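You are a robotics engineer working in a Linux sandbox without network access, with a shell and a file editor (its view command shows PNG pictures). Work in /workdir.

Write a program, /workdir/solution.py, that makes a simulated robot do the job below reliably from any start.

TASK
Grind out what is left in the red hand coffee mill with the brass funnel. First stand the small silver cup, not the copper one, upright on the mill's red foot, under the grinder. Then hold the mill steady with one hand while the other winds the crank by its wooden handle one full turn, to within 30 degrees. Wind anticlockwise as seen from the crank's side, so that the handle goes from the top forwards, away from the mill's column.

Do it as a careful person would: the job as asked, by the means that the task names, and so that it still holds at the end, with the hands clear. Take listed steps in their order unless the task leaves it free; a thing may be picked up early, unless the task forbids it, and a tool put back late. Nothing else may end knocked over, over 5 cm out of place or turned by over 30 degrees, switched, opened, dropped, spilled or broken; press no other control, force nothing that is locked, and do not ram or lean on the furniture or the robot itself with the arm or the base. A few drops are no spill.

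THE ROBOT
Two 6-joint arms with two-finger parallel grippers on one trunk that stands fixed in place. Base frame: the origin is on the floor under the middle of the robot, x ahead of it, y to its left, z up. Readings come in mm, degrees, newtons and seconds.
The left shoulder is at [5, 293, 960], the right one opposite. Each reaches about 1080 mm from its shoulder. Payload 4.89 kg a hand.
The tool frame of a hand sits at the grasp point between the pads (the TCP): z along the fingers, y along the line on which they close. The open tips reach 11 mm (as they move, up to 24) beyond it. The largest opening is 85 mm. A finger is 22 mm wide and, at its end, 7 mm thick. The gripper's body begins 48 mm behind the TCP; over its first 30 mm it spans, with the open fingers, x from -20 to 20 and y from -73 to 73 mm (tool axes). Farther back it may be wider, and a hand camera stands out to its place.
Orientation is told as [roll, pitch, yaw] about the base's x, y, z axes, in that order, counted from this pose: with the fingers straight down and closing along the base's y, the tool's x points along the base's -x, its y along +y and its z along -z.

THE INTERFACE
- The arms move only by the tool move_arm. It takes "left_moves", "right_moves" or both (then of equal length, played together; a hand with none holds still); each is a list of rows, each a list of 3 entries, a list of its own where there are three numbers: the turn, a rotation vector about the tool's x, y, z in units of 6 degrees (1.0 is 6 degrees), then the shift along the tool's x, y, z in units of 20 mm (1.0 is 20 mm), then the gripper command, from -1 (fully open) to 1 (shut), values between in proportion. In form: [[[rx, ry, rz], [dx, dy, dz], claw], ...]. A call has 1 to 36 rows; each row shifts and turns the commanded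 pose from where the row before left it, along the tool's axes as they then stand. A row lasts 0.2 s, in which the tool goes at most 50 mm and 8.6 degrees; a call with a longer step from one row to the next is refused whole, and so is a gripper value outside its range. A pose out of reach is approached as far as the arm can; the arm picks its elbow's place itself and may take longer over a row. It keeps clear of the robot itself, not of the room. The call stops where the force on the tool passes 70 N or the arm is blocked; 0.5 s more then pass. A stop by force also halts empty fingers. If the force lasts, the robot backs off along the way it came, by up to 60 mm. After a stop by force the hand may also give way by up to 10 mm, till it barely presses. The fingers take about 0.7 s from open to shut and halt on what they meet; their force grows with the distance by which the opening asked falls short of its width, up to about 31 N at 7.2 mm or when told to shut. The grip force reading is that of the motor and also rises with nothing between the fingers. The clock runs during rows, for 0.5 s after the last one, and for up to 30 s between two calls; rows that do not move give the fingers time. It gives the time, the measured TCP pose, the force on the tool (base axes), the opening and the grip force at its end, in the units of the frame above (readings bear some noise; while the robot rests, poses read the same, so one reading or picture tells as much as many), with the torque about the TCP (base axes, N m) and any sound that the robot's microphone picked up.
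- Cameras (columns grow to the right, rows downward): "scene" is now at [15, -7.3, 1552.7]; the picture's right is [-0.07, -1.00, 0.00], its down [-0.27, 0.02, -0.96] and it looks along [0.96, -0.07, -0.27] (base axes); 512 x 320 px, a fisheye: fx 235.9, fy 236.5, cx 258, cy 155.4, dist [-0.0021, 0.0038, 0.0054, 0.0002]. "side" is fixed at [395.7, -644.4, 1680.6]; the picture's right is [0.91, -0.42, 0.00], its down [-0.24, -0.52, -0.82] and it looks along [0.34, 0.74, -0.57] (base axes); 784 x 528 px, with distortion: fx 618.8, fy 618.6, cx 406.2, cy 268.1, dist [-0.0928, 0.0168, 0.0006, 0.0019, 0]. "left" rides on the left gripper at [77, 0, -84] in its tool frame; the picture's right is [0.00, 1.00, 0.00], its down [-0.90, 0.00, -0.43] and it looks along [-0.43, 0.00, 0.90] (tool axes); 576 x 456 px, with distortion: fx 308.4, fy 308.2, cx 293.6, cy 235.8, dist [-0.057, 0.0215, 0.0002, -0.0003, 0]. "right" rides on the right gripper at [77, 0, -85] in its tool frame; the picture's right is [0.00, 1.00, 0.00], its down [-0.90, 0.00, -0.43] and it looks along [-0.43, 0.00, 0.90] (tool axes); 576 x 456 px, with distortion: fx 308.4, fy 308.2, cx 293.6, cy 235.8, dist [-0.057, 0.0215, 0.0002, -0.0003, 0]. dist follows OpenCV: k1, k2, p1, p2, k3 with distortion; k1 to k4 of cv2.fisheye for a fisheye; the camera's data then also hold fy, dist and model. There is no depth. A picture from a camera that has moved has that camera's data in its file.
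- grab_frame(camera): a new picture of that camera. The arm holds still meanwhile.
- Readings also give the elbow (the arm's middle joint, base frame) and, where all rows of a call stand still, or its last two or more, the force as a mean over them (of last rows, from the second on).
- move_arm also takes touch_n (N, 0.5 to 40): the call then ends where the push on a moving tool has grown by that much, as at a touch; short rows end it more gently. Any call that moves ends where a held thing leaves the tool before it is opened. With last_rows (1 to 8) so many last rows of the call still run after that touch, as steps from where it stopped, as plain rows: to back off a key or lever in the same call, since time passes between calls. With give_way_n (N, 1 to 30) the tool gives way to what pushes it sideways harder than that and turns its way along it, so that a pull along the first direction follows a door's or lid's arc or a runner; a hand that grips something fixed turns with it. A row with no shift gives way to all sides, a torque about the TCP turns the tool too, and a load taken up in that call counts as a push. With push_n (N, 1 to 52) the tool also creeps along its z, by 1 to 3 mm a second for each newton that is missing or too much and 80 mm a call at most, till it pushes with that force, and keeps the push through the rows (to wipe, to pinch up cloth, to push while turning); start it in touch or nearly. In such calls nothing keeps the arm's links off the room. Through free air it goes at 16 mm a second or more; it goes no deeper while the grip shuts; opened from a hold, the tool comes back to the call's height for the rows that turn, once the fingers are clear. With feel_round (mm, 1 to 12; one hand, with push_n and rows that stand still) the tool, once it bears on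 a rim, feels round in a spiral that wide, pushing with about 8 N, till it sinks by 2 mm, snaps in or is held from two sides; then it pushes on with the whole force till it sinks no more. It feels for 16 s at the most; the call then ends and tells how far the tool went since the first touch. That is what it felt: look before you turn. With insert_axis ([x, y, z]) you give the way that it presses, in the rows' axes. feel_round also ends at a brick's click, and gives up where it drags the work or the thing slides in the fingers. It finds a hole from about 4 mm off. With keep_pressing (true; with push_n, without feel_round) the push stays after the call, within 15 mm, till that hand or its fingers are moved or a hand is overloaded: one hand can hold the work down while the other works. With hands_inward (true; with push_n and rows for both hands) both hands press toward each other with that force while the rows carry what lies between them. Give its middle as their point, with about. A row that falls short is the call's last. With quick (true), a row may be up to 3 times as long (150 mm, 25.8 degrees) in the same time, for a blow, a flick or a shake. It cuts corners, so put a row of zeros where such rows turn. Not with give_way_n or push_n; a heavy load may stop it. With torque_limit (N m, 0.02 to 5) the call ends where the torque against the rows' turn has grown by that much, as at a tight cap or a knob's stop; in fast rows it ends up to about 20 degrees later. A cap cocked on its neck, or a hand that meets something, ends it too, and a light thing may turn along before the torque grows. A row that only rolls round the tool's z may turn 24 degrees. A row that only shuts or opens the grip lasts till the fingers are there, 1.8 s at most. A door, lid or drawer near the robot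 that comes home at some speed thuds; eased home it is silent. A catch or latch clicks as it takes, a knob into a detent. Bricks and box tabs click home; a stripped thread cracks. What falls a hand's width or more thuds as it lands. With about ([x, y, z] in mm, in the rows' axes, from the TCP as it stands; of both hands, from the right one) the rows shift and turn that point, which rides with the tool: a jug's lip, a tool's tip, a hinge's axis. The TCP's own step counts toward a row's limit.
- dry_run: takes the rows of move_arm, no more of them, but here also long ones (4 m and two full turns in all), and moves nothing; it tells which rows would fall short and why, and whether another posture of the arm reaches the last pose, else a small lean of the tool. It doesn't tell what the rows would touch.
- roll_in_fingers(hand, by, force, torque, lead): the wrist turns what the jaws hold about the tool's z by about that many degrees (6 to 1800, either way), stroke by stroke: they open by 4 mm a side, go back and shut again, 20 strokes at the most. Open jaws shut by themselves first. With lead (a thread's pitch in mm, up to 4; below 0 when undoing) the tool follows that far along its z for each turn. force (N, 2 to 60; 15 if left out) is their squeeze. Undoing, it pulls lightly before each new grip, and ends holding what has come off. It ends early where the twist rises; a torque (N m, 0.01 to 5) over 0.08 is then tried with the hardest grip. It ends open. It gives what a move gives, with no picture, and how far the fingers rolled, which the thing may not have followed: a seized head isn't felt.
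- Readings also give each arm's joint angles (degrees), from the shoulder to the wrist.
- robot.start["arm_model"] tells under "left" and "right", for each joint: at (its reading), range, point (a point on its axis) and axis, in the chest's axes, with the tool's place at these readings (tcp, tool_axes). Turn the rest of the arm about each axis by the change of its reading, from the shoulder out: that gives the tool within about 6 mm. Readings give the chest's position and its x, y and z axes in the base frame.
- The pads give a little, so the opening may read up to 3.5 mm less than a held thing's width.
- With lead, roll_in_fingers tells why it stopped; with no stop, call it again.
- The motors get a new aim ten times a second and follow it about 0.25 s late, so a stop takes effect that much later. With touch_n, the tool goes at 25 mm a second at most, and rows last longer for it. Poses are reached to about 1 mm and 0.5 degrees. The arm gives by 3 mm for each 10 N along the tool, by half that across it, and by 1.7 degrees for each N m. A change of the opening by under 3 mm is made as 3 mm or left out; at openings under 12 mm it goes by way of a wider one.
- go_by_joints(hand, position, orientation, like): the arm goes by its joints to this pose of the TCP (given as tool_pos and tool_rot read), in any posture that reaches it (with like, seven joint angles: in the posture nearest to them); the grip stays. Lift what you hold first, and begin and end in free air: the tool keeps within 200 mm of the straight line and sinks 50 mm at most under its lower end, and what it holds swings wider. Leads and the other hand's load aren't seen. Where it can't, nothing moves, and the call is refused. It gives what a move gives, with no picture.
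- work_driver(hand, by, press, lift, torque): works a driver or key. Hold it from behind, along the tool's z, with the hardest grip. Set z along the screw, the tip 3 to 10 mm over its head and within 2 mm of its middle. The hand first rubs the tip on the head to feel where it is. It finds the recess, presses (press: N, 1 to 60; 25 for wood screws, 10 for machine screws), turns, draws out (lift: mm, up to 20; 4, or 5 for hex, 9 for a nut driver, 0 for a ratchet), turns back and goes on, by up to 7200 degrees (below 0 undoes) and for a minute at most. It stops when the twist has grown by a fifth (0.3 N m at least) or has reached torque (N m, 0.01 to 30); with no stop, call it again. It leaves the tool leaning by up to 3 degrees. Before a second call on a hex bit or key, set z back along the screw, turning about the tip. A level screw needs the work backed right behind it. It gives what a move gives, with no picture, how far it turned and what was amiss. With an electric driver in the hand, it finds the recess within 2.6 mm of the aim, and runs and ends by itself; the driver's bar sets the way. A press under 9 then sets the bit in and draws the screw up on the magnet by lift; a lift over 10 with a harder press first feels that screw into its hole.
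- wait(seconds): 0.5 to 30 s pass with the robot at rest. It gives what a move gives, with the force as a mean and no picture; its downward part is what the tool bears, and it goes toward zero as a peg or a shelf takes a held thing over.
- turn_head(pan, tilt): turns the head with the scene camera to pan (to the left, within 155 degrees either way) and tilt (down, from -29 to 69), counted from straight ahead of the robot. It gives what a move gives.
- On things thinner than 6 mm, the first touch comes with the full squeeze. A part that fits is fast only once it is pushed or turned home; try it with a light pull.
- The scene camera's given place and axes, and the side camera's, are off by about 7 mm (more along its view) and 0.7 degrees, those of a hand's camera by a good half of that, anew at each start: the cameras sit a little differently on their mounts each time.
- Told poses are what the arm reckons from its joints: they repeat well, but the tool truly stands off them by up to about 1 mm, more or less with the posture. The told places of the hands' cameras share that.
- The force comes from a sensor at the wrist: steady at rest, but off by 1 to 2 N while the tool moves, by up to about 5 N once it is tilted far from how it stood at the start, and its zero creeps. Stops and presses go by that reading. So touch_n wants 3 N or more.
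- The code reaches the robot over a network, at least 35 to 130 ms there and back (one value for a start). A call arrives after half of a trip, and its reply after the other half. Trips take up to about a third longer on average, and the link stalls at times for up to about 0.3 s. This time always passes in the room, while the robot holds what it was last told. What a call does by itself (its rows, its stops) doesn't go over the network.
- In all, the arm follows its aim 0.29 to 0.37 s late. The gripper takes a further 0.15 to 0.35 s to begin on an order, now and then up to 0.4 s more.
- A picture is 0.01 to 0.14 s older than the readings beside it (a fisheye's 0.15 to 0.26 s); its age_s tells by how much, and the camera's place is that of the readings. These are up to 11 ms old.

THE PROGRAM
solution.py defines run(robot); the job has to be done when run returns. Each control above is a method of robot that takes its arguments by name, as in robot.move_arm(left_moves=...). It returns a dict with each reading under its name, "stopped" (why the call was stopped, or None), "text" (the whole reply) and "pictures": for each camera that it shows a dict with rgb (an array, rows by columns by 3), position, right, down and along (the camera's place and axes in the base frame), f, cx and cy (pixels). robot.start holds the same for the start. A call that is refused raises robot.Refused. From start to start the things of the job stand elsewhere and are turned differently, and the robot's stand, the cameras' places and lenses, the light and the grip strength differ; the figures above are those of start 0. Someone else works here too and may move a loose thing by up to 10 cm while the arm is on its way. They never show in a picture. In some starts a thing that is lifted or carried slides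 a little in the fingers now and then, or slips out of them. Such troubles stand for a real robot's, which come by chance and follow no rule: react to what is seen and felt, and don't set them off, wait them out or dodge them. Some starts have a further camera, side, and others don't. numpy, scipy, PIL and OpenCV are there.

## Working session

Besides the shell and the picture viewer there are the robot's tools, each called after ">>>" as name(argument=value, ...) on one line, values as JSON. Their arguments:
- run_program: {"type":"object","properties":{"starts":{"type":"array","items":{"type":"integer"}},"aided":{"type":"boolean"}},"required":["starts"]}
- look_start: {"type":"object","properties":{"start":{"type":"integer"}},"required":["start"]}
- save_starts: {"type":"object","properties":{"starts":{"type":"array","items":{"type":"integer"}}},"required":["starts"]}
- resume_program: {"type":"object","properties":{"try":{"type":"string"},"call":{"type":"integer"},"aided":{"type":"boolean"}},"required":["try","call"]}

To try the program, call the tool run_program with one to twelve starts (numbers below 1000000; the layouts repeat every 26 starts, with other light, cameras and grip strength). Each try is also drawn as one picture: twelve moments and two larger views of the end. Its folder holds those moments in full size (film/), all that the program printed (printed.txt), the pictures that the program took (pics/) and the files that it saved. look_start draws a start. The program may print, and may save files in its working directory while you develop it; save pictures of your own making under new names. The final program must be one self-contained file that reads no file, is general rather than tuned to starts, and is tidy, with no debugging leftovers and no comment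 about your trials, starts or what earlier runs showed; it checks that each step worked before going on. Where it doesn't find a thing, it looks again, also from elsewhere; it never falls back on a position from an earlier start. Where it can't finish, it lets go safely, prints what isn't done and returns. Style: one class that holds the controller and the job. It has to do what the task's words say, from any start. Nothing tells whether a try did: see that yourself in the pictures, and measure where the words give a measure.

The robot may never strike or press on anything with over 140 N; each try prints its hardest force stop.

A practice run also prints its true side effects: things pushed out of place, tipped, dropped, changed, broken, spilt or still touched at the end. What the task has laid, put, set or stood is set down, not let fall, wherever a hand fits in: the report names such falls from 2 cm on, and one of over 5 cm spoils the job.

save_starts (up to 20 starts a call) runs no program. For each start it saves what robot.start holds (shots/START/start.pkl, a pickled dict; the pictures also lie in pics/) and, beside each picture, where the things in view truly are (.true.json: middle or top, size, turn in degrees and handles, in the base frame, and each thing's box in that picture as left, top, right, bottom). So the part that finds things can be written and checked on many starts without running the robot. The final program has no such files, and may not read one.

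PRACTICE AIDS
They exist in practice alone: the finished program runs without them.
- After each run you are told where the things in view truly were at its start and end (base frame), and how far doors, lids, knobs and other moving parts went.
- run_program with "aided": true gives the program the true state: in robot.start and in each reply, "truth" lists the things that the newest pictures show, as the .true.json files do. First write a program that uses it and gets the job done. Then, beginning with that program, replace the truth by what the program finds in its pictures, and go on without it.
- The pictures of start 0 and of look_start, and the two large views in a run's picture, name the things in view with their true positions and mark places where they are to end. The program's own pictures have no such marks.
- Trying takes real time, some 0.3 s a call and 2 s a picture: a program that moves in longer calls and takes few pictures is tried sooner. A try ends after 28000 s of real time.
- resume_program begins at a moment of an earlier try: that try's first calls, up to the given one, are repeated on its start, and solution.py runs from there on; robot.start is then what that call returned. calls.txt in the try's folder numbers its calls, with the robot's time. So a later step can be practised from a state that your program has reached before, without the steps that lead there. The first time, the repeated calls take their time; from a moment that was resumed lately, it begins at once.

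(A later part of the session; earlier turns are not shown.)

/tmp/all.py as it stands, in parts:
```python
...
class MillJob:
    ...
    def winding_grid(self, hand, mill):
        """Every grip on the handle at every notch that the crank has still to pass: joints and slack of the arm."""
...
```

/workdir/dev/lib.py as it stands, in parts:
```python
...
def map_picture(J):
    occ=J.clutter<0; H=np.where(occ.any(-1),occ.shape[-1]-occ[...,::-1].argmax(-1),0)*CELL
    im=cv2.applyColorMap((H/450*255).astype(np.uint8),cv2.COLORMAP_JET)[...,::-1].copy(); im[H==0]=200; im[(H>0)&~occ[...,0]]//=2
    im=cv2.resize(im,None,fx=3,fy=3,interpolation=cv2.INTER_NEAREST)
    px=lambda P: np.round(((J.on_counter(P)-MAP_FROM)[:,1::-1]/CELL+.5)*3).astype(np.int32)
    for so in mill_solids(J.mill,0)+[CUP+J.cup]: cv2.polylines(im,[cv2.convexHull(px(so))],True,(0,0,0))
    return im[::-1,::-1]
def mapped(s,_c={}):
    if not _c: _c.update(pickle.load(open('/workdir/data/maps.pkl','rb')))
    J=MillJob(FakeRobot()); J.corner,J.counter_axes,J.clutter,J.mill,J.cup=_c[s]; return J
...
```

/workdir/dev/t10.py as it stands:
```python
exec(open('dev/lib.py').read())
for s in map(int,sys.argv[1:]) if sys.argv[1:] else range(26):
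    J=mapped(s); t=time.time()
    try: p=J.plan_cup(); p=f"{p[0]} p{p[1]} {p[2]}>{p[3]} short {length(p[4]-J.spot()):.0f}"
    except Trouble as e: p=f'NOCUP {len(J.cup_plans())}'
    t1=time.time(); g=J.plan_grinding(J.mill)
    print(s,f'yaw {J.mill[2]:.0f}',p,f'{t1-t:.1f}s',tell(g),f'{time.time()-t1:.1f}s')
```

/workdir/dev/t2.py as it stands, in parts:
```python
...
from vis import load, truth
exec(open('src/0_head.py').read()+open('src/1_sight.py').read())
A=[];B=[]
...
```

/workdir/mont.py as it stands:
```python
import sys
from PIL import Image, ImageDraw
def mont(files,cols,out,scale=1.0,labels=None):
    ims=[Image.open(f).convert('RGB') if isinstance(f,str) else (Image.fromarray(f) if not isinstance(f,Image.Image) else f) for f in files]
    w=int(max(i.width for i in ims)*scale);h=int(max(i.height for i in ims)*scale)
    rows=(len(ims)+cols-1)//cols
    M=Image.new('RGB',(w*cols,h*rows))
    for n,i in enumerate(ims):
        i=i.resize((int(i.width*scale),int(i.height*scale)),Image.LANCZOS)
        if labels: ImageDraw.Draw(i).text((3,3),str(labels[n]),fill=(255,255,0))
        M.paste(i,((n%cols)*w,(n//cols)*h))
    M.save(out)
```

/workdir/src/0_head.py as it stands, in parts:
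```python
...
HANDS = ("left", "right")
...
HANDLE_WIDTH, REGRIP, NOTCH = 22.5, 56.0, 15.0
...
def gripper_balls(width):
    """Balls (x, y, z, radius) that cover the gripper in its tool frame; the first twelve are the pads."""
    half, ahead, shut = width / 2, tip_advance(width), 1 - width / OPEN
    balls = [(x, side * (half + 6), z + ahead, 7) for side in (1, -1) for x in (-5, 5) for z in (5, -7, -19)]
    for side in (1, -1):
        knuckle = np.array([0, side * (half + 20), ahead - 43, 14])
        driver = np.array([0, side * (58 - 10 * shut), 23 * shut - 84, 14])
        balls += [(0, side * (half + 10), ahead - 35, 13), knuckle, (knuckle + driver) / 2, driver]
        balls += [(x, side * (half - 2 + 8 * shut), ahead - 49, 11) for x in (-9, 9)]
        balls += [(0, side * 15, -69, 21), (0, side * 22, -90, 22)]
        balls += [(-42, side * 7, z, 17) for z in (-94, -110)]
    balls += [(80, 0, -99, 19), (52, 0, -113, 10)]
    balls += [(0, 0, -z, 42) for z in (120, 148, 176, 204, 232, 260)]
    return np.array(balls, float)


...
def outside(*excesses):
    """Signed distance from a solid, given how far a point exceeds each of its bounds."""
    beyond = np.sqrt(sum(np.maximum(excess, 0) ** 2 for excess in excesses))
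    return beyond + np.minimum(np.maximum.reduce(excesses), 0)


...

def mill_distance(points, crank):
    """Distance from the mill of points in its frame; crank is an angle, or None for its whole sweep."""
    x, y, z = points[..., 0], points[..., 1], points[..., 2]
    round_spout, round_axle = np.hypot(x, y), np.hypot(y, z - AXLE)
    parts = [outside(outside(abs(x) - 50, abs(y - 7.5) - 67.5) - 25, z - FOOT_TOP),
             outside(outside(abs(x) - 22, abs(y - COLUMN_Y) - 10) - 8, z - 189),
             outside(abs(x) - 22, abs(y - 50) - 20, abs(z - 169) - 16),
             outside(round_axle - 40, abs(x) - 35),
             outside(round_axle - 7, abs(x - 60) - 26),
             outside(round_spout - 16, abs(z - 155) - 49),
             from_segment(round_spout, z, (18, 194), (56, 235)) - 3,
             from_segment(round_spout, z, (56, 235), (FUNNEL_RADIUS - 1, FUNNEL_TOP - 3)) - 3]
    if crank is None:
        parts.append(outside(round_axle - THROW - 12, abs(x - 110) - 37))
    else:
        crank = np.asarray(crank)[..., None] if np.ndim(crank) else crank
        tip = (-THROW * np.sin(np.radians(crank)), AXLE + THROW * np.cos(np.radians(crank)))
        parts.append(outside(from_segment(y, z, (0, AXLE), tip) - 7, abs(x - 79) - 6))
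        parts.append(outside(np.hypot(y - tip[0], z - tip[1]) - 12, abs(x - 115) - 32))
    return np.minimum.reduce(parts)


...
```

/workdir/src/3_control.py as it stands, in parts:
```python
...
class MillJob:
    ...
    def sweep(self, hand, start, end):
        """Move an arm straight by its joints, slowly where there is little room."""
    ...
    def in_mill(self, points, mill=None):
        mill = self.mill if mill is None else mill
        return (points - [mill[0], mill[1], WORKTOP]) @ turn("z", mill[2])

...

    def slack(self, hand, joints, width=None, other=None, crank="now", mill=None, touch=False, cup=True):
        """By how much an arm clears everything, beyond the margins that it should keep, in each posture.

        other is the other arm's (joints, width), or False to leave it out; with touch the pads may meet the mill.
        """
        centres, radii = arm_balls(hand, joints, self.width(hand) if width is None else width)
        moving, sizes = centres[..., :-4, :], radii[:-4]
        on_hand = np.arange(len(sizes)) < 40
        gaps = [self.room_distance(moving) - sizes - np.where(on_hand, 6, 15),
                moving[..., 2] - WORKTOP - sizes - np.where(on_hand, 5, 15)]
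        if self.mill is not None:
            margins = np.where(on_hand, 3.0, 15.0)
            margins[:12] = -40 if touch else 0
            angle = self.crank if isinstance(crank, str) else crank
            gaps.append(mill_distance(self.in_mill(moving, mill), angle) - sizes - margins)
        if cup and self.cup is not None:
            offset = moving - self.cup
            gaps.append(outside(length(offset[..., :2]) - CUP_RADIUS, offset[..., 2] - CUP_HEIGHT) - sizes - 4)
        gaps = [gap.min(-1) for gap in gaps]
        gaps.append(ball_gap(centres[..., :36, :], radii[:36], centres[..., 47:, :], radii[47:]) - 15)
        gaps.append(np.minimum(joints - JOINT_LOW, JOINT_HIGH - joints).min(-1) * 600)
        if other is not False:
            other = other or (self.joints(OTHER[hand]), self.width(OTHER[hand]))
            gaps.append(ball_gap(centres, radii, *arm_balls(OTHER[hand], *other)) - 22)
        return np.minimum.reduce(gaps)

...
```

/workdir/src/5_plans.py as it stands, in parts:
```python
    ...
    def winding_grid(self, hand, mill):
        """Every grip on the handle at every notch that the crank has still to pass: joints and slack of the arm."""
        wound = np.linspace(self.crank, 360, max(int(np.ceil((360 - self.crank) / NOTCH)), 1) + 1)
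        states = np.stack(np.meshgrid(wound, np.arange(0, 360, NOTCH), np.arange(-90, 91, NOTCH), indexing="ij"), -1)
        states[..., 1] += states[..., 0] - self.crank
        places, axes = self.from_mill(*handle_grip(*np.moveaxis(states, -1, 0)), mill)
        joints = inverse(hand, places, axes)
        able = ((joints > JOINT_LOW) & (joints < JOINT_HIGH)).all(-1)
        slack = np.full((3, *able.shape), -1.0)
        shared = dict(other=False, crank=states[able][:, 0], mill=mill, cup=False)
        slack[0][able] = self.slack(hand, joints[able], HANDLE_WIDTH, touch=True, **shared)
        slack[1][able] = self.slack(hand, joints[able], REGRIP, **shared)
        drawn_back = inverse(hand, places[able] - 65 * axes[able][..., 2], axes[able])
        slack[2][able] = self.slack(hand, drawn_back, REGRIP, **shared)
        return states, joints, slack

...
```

View /workdir/start0/pics/000_side.png

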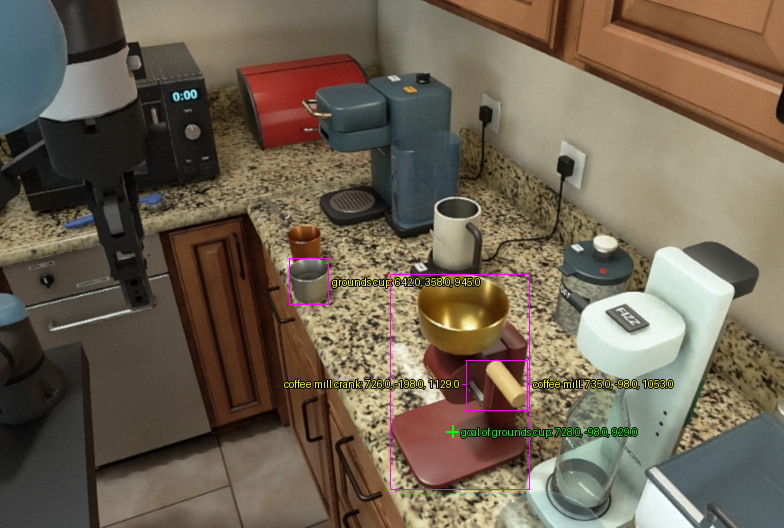

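View /workdir/start0/pics/000_scene.png

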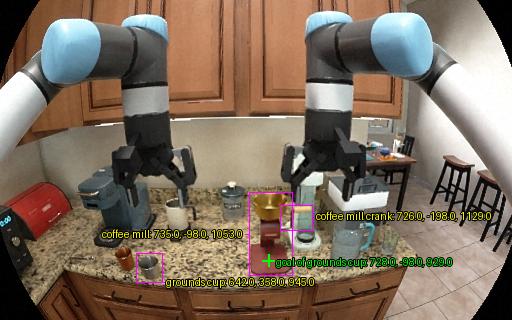

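```bash
cd /workdir; cat > dev/t11.py <<'E'
exec(open('dev/lib.py').read())
J=mapped(int(sys.argv[1]))
for hand in HANDS:
    st,q,sl=J.winding_grid(hand,J.mill)
    for ti in (6,7,8,10):
        print(hand,'tilt',st[0,0,ti,2])
        for w in range(0,25,3):
            print('%3d'%st[w,0,ti,0],' '.join('%3d'%v if v>0 else ('  .' if v==-1 else '  x') for v in sl[0][w,:,ti]))
E
python dev/t11.py 12
```

```text
left tilt 0.0
  0   x   x   x   x   x   x   x   x   x   x   x   x   .   x   x   x   x   x   x   x   x   x   x   x
 45   x   x   x   x   x   x   x   x   x   .   x   x   x   x   x   x   x   x   x   x   x   x   x   x
 90   x   x   x   x   x   x   .   x   x   x   x   x   x   x   x   x   x   x   x   x   x   x   x   x
135   x   x   x   .   x   x   x   x   x   x   x   x   x   x   x   x   x   x   x   x   x   x   x   x
180   .   x   x   x   x   x   x   x   x   x   x   x   x   x   x   x   x   x   x   x   x   x   x   x
225   x   x   x   x   x   x   x   x   x   x   x   x   x   x   x   x   x   x   x   x   x   .   x   x
270   x   x   x   x   x   x   x   x   x   x   x   x   x   x   x   x   x   x   .   x   x   x   x   x
315   x   x   x   x   x   x   x   x   x   x   x   x   x   x   x   .   x   x   x   x   x   x   x   x
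360   x   x   x   x   x   x   x   x   x   x   x   x   .   x   x   x   x   x   x   x   x   x   x   x
left tilt 15.0
  0   x   x   x   x   x   x   x   x   x   x   x   x   x   .   x   x   x   x   x   x   x   x   x   x
 45   x   x   x   x   x   x   x   x   x   x   .   x   x   x   x   x   x   x   x   x   x   x   x   x
 90   x   x   x   x   x   x   .   .   x   x   x   x   x   x   x   x   x   x   x   x   x   x   x   x
135   x   x   x   x   .   x   x   x   x   x   x   x   x   x   x   x   x   x   x   x   x   x   x   x
180   x   .   x   x   x   x   x   x   x   x   x   x   x   x   x   x   x   x   x   x   x   x   x   x
225   x   x   x   x   x   x   x   x   x   x   x   x   x   x   x   x   x   x   x   x   x   x   .   x
270   x   x   x   x   x   x   x   x   x   x   x   x   x   x   x   x   x   x   x   .   .   x   x   x
315   x   x   x   x   x   x   x   x   x   x   x   x   x   x   x   x   .   x   x   x   x   x   x   x
360   x   x   x   x   x   x   x   x   x   x   x   x   x   .   x   x   x   x   x   x   x   x   x   x
left tilt 30.0
  0   x   x   x   x   x   x   x   x   x   x   x   x   x   x   .   .   x   .   .   .   x   x   x   x
 45   x   x   x   x   x   x   x   x   x   x   x   .   .   x   .   .   .   x   x   x   x   x   x   x
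 90   x   x   x   x   .   .   .   .   .   .   x   .   .   .   x   x   x   x   x   x   x   x   x   x
135   .   .   .   .   .   .   .   x   .   .   .   x   x   x   x   x   x   x   x   x   x   x   x   x
180   .   .   .   .   x   .   .   .   x   x   x   x   x   x   x   x   x   x   x   x   x   x   .   .
225   .   .   .   .   .   x   x   x   x   x   x   x   x   x   x   x   x   x   x   x   x   x   x   .
270   .   .   x   x   x   x   x   x   x   x   x   x   x   x   x   x   x   x   x   x   .   .   .   .
315   x   x   x   x   x   x   x   x   x   x   x   x   x   x   x   x   x   .   .   .   .   .   .   x
360   x   x   x   x   x   x   x   x   x   x   x   x   x   x   .   .   x   .   .   .   x   x   x   x
left tilt 60.0
  0   3   3   3   3   3   3   3   3   x   .   .   .   .   .   .   .   .   .   .   .   3   3   3   3
 45   3   3   3   3   x   .   .   .   .   .   .   .   .   .   .   .   3   3   3   3   3   3   3   3
 90   x   x   .   .   .   .   .   .   .   .   .   .   .   3   3   3   3   3   3   3   3   3   3   3
135   .   .   .   .   .   .   .   .   .   .   3   3   3   3   3   3   3   3   3   3   x   x   x   .
180   .   .   .   .   .   .   .   x   3   3   3   3   3   3   3   3   3   x   x   x   .   .   .   .
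225   .   .   .   .   .   .   0   2   3   3   3   3   3   3   x   x   x   x   .   .   .   .   .   .
270   .   .   .   .   0   3   3   3   3   3   3   3   x   x   x   .   .   .   .   .   .   .   .   .
315   .   2   3   3   3   3   3   3   3   3   x   x   x   .   .   .   .   .   .   .   .   .   .   .
360   3   3   3   3   3   3   3   3   x   .   .   .   .   .   .   .   .   .   .   .   3   3   3   3
right tilt 0.0
  0   x   x   x   x   x   x   x   x   x   x   x   x   .   x   x   x   x   x   x   x   x   x   x   x
 45   x   x   x   x   x   x   x   x   x   .   x   x   x   x   x   x   x   x   x   x   x   x   x   x
 90   x   x   x   x   x   x   .   x   x   x   x   x   x   x   x   x   x   x   x   x   x   x   x   x
135   x   x   x   .   x   x   x   x   x   x   x   x   x   x   x   x   x   x   x   x   x   x   x   x
180   .   x   x   x   x   x   x   x   x   x   x   x   x   x   x   x   x   x   x   x   x   x   x   x
225   x   x   x   x   x   x   x   x   x   x   x   x   x   x   x   x   x   x   x   x   x   .   x   x
270   x   x   x   x   x   x   x   x   x   x   x   x   x   x   x   x   x   x   .   x   x   x   x   x
315   x   x   x   x   x   x   x   x   x   x   x   x   x   x   x   .   x   x   x   x   x   x   x   x
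360   x   x   x   x   x   x   x   x   x   x   x   x   .   x   x   x   x   x   x   x   x   x   x   x
right tilt 15.0
  0   x   x   x   x   x   x   x   x   x   x   x   .   .   x   x   x   x   x   x   x   x   x   x   x
 45   x   x   x   x   x   x   x   x   .   .   x   x   x   x   x   x   x   x   x   x   x   x   x   x
 90   x   x   x   x   x   .   .   x   x   x   x   x   x   x   x   x   x   x   x   x   x   x   x   x
135   x   x   .   .   x   x   x   x   x   x   x   x   x   x   x   x   x   x   x   x   x   x   x   x
180   .   .   .   .   x   x   x   x   x   x   x   x   x   x   x   x   x   x   x   x   x   x   .   .
225   .   .   x   x   x   x   x   x   x   x   x   x   x   x   x   x   x   x   x   .   .   .   .   .
270   x   x   x   x   x   x   x   x   x   x   x   x   x   x   x   x   x   .   .   .   .   x   x   x
315   x   x   x   x   x   x   x   x   x   x   x   x   x   x   .   .   x   x   x   x   x   x   x   x
360   x   x   x   x   x   x   x   x   x   x   x   .   .   x   x   x   x   x   x   x   x   x   x   x
right tilt 30.0
  0   x   x   x   x   x   x   x   x   x   x   .   .   .   .   .   x   x   x   x   x   x   x   x   x
 45   x   x   x   x   x   x   x   .   .   .   .   .   x   x   x   x   x   x   x   x   x   x   x   x
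 90   .   x   x   .   .   .   .   .   .   .   x   x   x   x   x   x   x   x   x   x   x   x   x   x
135   .   .   .   .   .   .   .   .   x   x   x   x   x   x   x   x   x   x   x   x   x   x   x   x
180   .   .   .   .   .   .   x   x   x   x   x   x   x   x   x   x   x   x   x   x   .   .   .   .
225   .   .   .   x   x   x   x   x   x   x   x   x   x   x   x   x   x   .   .   .   .   .   .   .
270   x   x   x   x   x   x   x   x   x   x   x   x   x   x   x   .   .   .   .   .   .   .   .   x
315   x   x   x   x   x   x   x   x   x   x   x   x   .   .   .   .   .   .   .   x   x   x   x   x
360   x   x   x   x   x   x   x   x   x   x   .   .   .   .   .   x   x   x   x   x   x   x   x   x
right tilt 60.0
  0   3   3   3   3   3   .   .   .   .   .   .   .   .   .   .   .   .   3   3   3   3   3   3   3
 45   3   3   .   .   .   .   .   .   .   .   .   .   .   .   x   3   3   3   3   3   3   3   3   3
 90   .   .   .   .   .   .   .   .   .   .   .   x   x   3   3   3   3   3   3   3   3   3   3   .
135   .   .   .   .   .   .   .   .   .   x   x   3   3   3   3   3   3   3   3   3   .   .   .   .
180   .   .   .   .   .   .   x   x   3   3   3   3   3   3   3   3   3   .   .   .   .   .   .   .
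225   .   .   .   x   3   3   3   3   3   3   3   3   3   3   .   .   .   .   .   .   .   .   .   .
270   .   3   3   3   3   3   3   3   3   3   3   .   .   .   .   .   .   .   .   .   .   .   .   .
315   3   3   3   3   3   3   3   3   .   .   .   .   .   .   .   .   .   .   .   .   .   3   3   3
360   3   3   3   3   3   .   .   .   .   .   .   .   .   .   .   .   .   3   3   3   3   3   3   3
```

```bash
cd /workdir; python - <<'E'
import re
p='src/0_head.py'; s=open(p).read()
s=s.replace('''in its tool frame; the first twelve are the pads."""''','''in its tool frame: twelve pads' and two fingers' first."""''')
s=s.replace('''for z in (5, -7, -19)]
    for side in (1, -1):''','''for z in (5, -7, -19)]
    balls += [(0, side * (half + 10), ahead - 35, 13) for side in (1, -1)]
    for side in (1, -1):''')
s=s.replace('''        balls += [(0, side * (half + 10), ahead - 35, 13), knuckle, (knuckle + driver) / 2, driver]''','''        balls += [knuckle, (knuckle + driver) / 2, driver]''')
open(p,'w').write(s)
p='src/3_control.py'; s=open(p).read()
s=s.replace('''            margins[:12] = -40 if touch else 0
''','''            margins[:14] = -40 if touch else 0
''')
open(p,'w').write(s)
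E
python dev/t10.py
```

```text
0 yaw -91 left p45.0 30.0>-10.0 short 56 0.4s NONE 0.6s
1 yaw -176 left p45.0 -40.0>-40.0 short 56 0.4s 114 left hold [  2. -59. 274.] az180 p78 w4 | * 0-105(ψ-150 β15) 105-255(ψ-180 β75) 255-360(ψ150 β15) * 2.4s
2 yaw 167 left p45.0 -40.0>-50.0 short 56 0.4s 111 right hold [  0.  83. 168.] az-90 p75 w60 | * 0-120(ψ-150 β15) 120-240(ψ-180 β30) 240-360(ψ150 β15) * 2.2s
3 yaw -168 left p45.0 -50.0>-50.0 short 56 0.4s 114 left hold [-12. -58. 273.] az165 p65 w4 | * 0-120(ψ-105 β60) 120-255(ψ165 β60) 255-360(ψ150 β15) * 2.3s
4 yaw 126 right p45.0 -80.0>-80.0 short 56 0.4s NONE 0.2s
5 yaw 71 right p36.0 -30.0>-120.0 short 56 0.5s NONE 0.2s
6 yaw 173 left p45.0 -50.0>-50.0 short 56 0.4s 114 right hold [ 33. -49. 273.] az-150 p65 w4 | * 0-120(ψ-150 β15) 120-240(ψ-180 β30) 240-360(ψ150 β15) * 2.3s
7 yaw 164 left p45.0 20.0>-50.0 short 56 0.4s 114 right hold [ 31.  50. 274.] az150 p78 w4 | * 0-120(ψ-150 β15) 120-240(ψ-180 β30) 240-360(ψ150 β15) * 1.8s
8 yaw -141 left p45.0 20.0>-10.0 short 56 0.4s 113 left hold [-56. -19. 273.] az105 p65 w4 | * 0-120(ψ-150 β15) 120-240(ψ-180 β30) 240-360(ψ150 β15) * 1.7s
9 yaw 137 right p45.0 -80.0>-80.0 short 56 0.4s NONE 0.2s
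10 yaw 171 NOCUP 0 0.8s 127 left hold [ 54.  24. 271.] az120 p45 w4 | * 0-120(ψ-150 β15) 120-240(ψ-180 β30) 240-360(ψ150 β15) * 1.4s
11 yaw -176 left p45.0 0.0>-30.0 short 56 0.4s 115 left hold [-10. -58. 272.] az165 p55 w4 | * 0-120(ψ-150 β15) 120-240(ψ-180 β30) 240-360(ψ150 β15) * 1.7s
12 yaw 180 left p45.0 40.0>-30.0 short 56 0.4s 114 left hold [  4. -59. 273.] az180 p65 w4 | * 0-105(ψ-150 β15) 105-255(ψ-180 β75) 255-360(ψ150 β15) * 2.3s
13 yaw -123 left p45.0 -20.0>-20.0 short 56 0.4s 129 left hold [-49. -34. 272.] az120 p55 w4 | * 0-75(ψ0 β75) 75-150(ψ-90 β75) 150-240(ψ-165 β75) 240-315(ψ135 β75) 315-360(ψ90 β75) * 1.3s
14 yaw -102 left p45.0 -30.0>-30.0 short 56 0.5s 133 left hold [-56. -20. 272.] az105 p55 w4 | * 0-75(ψ0 β75) 75-150(ψ-90 β75) 150-225(ψ-165 β60) 225-300(ψ150 β75) 300-360(ψ90 β75) * 1.0s
15 yaw -118 left p45.0 -20.0>-20.0 short 56 0.5s NONE 0.6s
16 yaw -129 left p45.0 -20.0>-20.0 short 56 0.5s 132 left hold [-55. -21. 271.] az105 p45 w4 | * 0-90(ψ-15 β75) 90-180(ψ-120 β75) 180-270(ψ165 β75) 270-360(ψ105 β75) * 1.4s
17 yaw -177 left p45.0 -30.0>-30.0 short 56 0.5s 114 right hold [-12.  58. 273.] az-165 p65 w4 | * 0-120(ψ-150 β15) 120-255(ψ-180 β60) 255-360(ψ150 β15) * 2.8s
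18 yaw -146 left p45.0 -30.0>-30.0 short 56 0.6s 114 left hold [-38. -45. 272.] az135 p55 w4 | * 0-120(ψ-150 β15) 120-240(ψ-180 β30) 240-360(ψ150 β15) * 1.9s
19 yaw 179 left p45.0 -40.0>-40.0 short 56 0.5s 123 left hold [ 46.  37. 271.] az135 p45 w4 | * 0-120(ψ-150 β15) 120-240(ψ-180 β30) 240-360(ψ150 β15) * 1.2s
20 yaw -119 left p45.0 20.0>20.0 short 56 0.7s 144 left hold [-56. -20. 272.] az105 p55 w4 | * 0-60(ψ15 β90) 60-135(ψ-60 β90) 135-195(ψ-135 β90) 195-240(ψ-165 β75) 240-270(ψ165 β75) 270-315(ψ135 β75) 315-360(ψ90 β75) * 1.1s
21 yaw -144 left p45.0 0.0>-10.0 short 56 0.5s 114 left hold [-56. -20. 272.] az105 p55 w4 | * 0-120(ψ-150 β15) 120-240(ψ-180 β30) 240-360(ψ150 β15) * 2.0s
22 yaw -171 left p45.0 60.0>-30.0 short 56 0.5s 114 left hold [  4. -59. 273.] az180 p65 w4 | * 0-120(ψ-150 β15) 120-240(ψ-180 β30) 240-360(ψ150 β15) * 2.3s
23 yaw 136 left p45.0 -10.0>-70.0 short 56 0.5s 105 right hold [  0.  83. 140.] az-90 p15 w60 | * 0-120(ψ-150 β15) 120-240(ψ-180 β30) 240-360(ψ150 β15) * 2.2s
24 yaw -140 left p45.0 -20.0>-20.0 short 56 0.5s 127 left hold [-48. -35. 271.] az120 p45 w4 | * 0-60(ψ-150 β0) 60-120(ψ-150 β15) 120-240(ψ-180 β30) 240-360(ψ150 β15) * 1.5s
25 yaw 118 left p36.0 0.0>-50.0 short 56 0.5s 122 right hold [  0.  83. 140.] az-90 p15 w60 | * 0-75(ψ-90 β75) 75-165(ψ-150 β75) 165-255(ψ135 β75) 255-315(ψ60 β75) 315-360(ψ0 β75) * 1.5s
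```

```bash
cd /workdir; python - <<'E'
p='src/0_head.py'; s=open(p).read()
s=s.replace('''def mill_distance(points, crank):
    """Distance from the mill of points in its frame; crank is an angle, or None for its whole sweep."""''','''def mill_distance(points, crank, handle=True):
    """Distance from the mill of points in its frame; crank is an angle, or None for its whole sweep."""''')
s=s.replace('''        parts.append(outside(np.hypot(y - tip[0], z - tip[1]) - 12, abs(x - 115) - 32))
''','''        if handle:
            parts.append(outside(np.hypot(y - tip[0], z - tip[1]) - 12, abs(x - 115) - 32))
''')
open(p,'w').write(s)
p='src/3_control.py'; s=open(p).read()
s=s.replace('''touch=False, cup=True):''','''touch=False, handle=True, cup=True):''')
s=s.replace('''self.in_mill(moving, mill), angle) - sizes''','''self.in_mill(moving, mill), angle, handle) - sizes''')
open(p,'w').write(s)
p='src/5_plans.py'; s=open(p).read()
s=s.replace('''HANDLE_WIDTH, touch=True, **shared)''','''HANDLE_WIDTH, handle=False, **shared)''')
s=s.replace('''joints[able], REGRIP, **shared)''','''joints[able], REGRIP, handle=False, **shared)''')
open(p,'w').write(s)
E
python dev/t10.py; cat > dev/t12.py <<'E'
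exec(open('dev/lib.py').read())
S=list(map(int,sys.argv[1:]))
mont([cv2.resize(map_picture(mapped(s)).copy(),None,fx=1.5,fy=1.5,interpolation=cv2.INTER_NEAREST) for s in S],2,'v/a.png',labels=S)
E
rm -f v/a.png; python dev/t12.py 0 15 20 14 4 5 9 10
```

```text
0 yaw -91 left p45.0 30.0>-10.0 short 56 0.7s NONE 0.9s
1 yaw -176 left p45.0 -40.0>-40.0 short 56 0.6s 86 left hold [  2. -59. 274.] az180 p78 w4 | * 0-60(ψ-150 β0) 60-180(ψ-150 β30) 180-255(ψ150 β30) 255-360(ψ135 β15) * 3.4s
2 yaw 167 left p45.0 -40.0>-50.0 short 56 0.7s 81 right hold [  0.  83. 168.] az-90 p75 w60 | * 0-60(ψ-150 β0) 60-180(ψ-150 β30) 180-300(ψ150 β30) 300-360(ψ150 β0) * 3.3s
3 yaw -168 left p45.0 -50.0>-50.0 short 56 0.6s 84 left hold [-12. -58. 273.] az165 p65 w4 | * 0-60(ψ-150 β0) 60-180(ψ-150 β30) 180-300(ψ150 β30) 300-360(ψ150 β0) * 3.5s
4 yaw 126 right p45.0 -80.0>-80.0 short 56 0.6s NONE 0.3s
5 yaw 71 right p36.0 -30.0>-120.0 short 56 0.8s NONE 0.3s
6 yaw 173 left p45.0 -50.0>-50.0 short 56 0.6s 85 right hold [ 19.  56. 273.] az165 p65 w4 | * 0-120(ψ-135 β15) 120-240(ψ-180 β30) 240-360(ψ135 β15) * 3.3s
7 yaw 164 left p45.0 20.0>-50.0 short 56 0.6s 85 right hold [ 31.  50. 274.] az150 p78 w4 | * 0-120(ψ-135 β15) 120-240(ψ-180 β30) 240-360(ψ135 β15) * 2.7s
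8 yaw -141 left p45.0 20.0>-10.0 short 56 0.7s 83 left hold [-56. -19. 273.] az105 p65 w4 | * 0-120(ψ-135 β15) 120-240(ψ-180 β30) 240-360(ψ135 β15) * 2.4s
9 yaw 137 right p45.0 -80.0>-80.0 short 56 0.6s NONE 0.3s
10 yaw 171 NOCUP 0 1.2s 101 left hold [ 54.  24. 271.] az120 p45 w4 | * 0-105(ψ-150 β15) 105-195(ψ-165 β30) 195-255(ψ165 β30) 255-360(ψ150 β15) * 2.1s
11 yaw -176 left p45.0 0.0>-30.0 short 56 0.6s 85 left hold [-10. -58. 272.] az165 p55 w4 | * 0-60(ψ-150 β0) 60-180(ψ-150 β30) 180-300(ψ150 β30) 300-360(ψ150 β0) * 2.3s
12 yaw 180 left p45.0 40.0>-30.0 short 56 0.6s 86 left hold [  4. -59. 273.] az180 p65 w4 | * 0-60(ψ-150 β0) 60-180(ψ-150 β30) 180-255(ψ150 β30) 255-360(ψ135 β15) * 3.6s
13 yaw -123 left p45.0 -20.0>-20.0 short 56 0.7s 106 left hold [-25. -54. 272.] az150 p55 w4 | * 0-75(ψ-180 β-30) 75-135(ψ60 β-30) 135-240(ψ0 β-30) 240-300(ψ-30 β-45) 300-360(ψ-90 β-45) * 2.0s
14 yaw -102 left p45.0 -30.0>-30.0 short 56 0.6s 111 left hold [-56. -20. 272.] az105 p55 w4 | * 0-75(ψ-180 β-60) 75-150(ψ90 β-60) 150-225(ψ15 β-60) 225-300(ψ-30 β-60) 300-360(ψ-90 β-60) * 1.3s
15 yaw -118 left p45.0 -20.0>-20.0 short 56 0.7s NONE 0.8s
16 yaw -129 left p45.0 -20.0>-20.0 short 56 0.7s 102 left hold [-37. -46. 271.] az135 p45 w4 | * 0-90(ψ165 β-30) 90-150(ψ45 β-30) 150-255(ψ-15 β-30) 255-360(ψ-30 β-15) * 2.1s
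17 yaw -177 left p45.0 -30.0>-30.0 short 56 0.6s 86 left hold [ 19. -56. 273.] az-165 p65 w4 | * 0-60(ψ-150 β0) 60-180(ψ-150 β30) 180-255(ψ150 β30) 255-360(ψ135 β15) * 3.3s
18 yaw -146 left p45.0 -30.0>-30.0 short 56 0.6s 84 left hold [-38. -45. 272.] az135 p55 w4 | * 0-120(ψ-135 β15) 120-240(ψ-180 β30) 240-360(ψ135 β15) * 2.3s
19 yaw 179 left p45.0 -40.0>-40.0 short 56 0.7s 100 left hold [ 46.  37. 271.] az135 p45 w4 | * 0-60(ψ-150 β0) 60-180(ψ-150 β30) 180-300(ψ150 β30) 300-360(ψ165 β0) * 1.3s
20 yaw -119 left p45.0 20.0>20.0 short 56 0.7s 135 left hold [-56. -20. 272.] az105 p55 w4 | * 0-45(ψ30 β75) 45-105(ψ-30 β75) 105-150(ψ-90 β75) 150-195(ψ-135 β75) 195-240(ψ-165 β75) 240-270(ψ165 β75) 270-315(ψ135 β75) 315-360(ψ90 β75) * 1.2s
21 yaw -144 left p45.0 0.0>-10.0 short 56 0.6s 83 left hold [-56. -20. 272.] az105 p55 w4 | * 0-120(ψ-135 β15) 120-240(ψ-180 β30) 240-360(ψ135 β15) * 2.2s
22 yaw -171 left p45.0 60.0>-30.0 short 56 0.6s 84 left hold [  4. -59. 273.] az180 p65 w4 | * 0-60(ψ-150 β0) 60-180(ψ-150 β30) 180-300(ψ150 β30) 300-360(ψ150 β0) * 2.8s
23 yaw 136 left p45.0 -10.0>-70.0 short 56 0.6s 75 right hold [  0.  83. 140.] az-90 p15 w60 | * 0-120(ψ-135 β15) 120-240(ψ-180 β30) 240-360(ψ135 β15) * 2.7s
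24 yaw -140 left p45.0 -20.0>-20.0 short 56 0.7s 95 left hold [-48. -35. 271.] az120 p45 w4 | * 0-60(ψ-150 β0) 60-120(ψ-150 β15) 120-240(ψ-180 β30) 240-360(ψ135 β15) * 1.9s
25 yaw 118 left p36.0 0.0>-50.0 short 56 0.6s 104 right hold [  0.  83. 140.] az-90 p15 w60 | * 0-60(ψ-105 β30) 60-120(ψ-150 β45) 120-180(ψ-180 β45) 180-240(ψ135 β45) 240-300(ψ60 β45) 300-360(ψ-15 β45) * 2.0s
```

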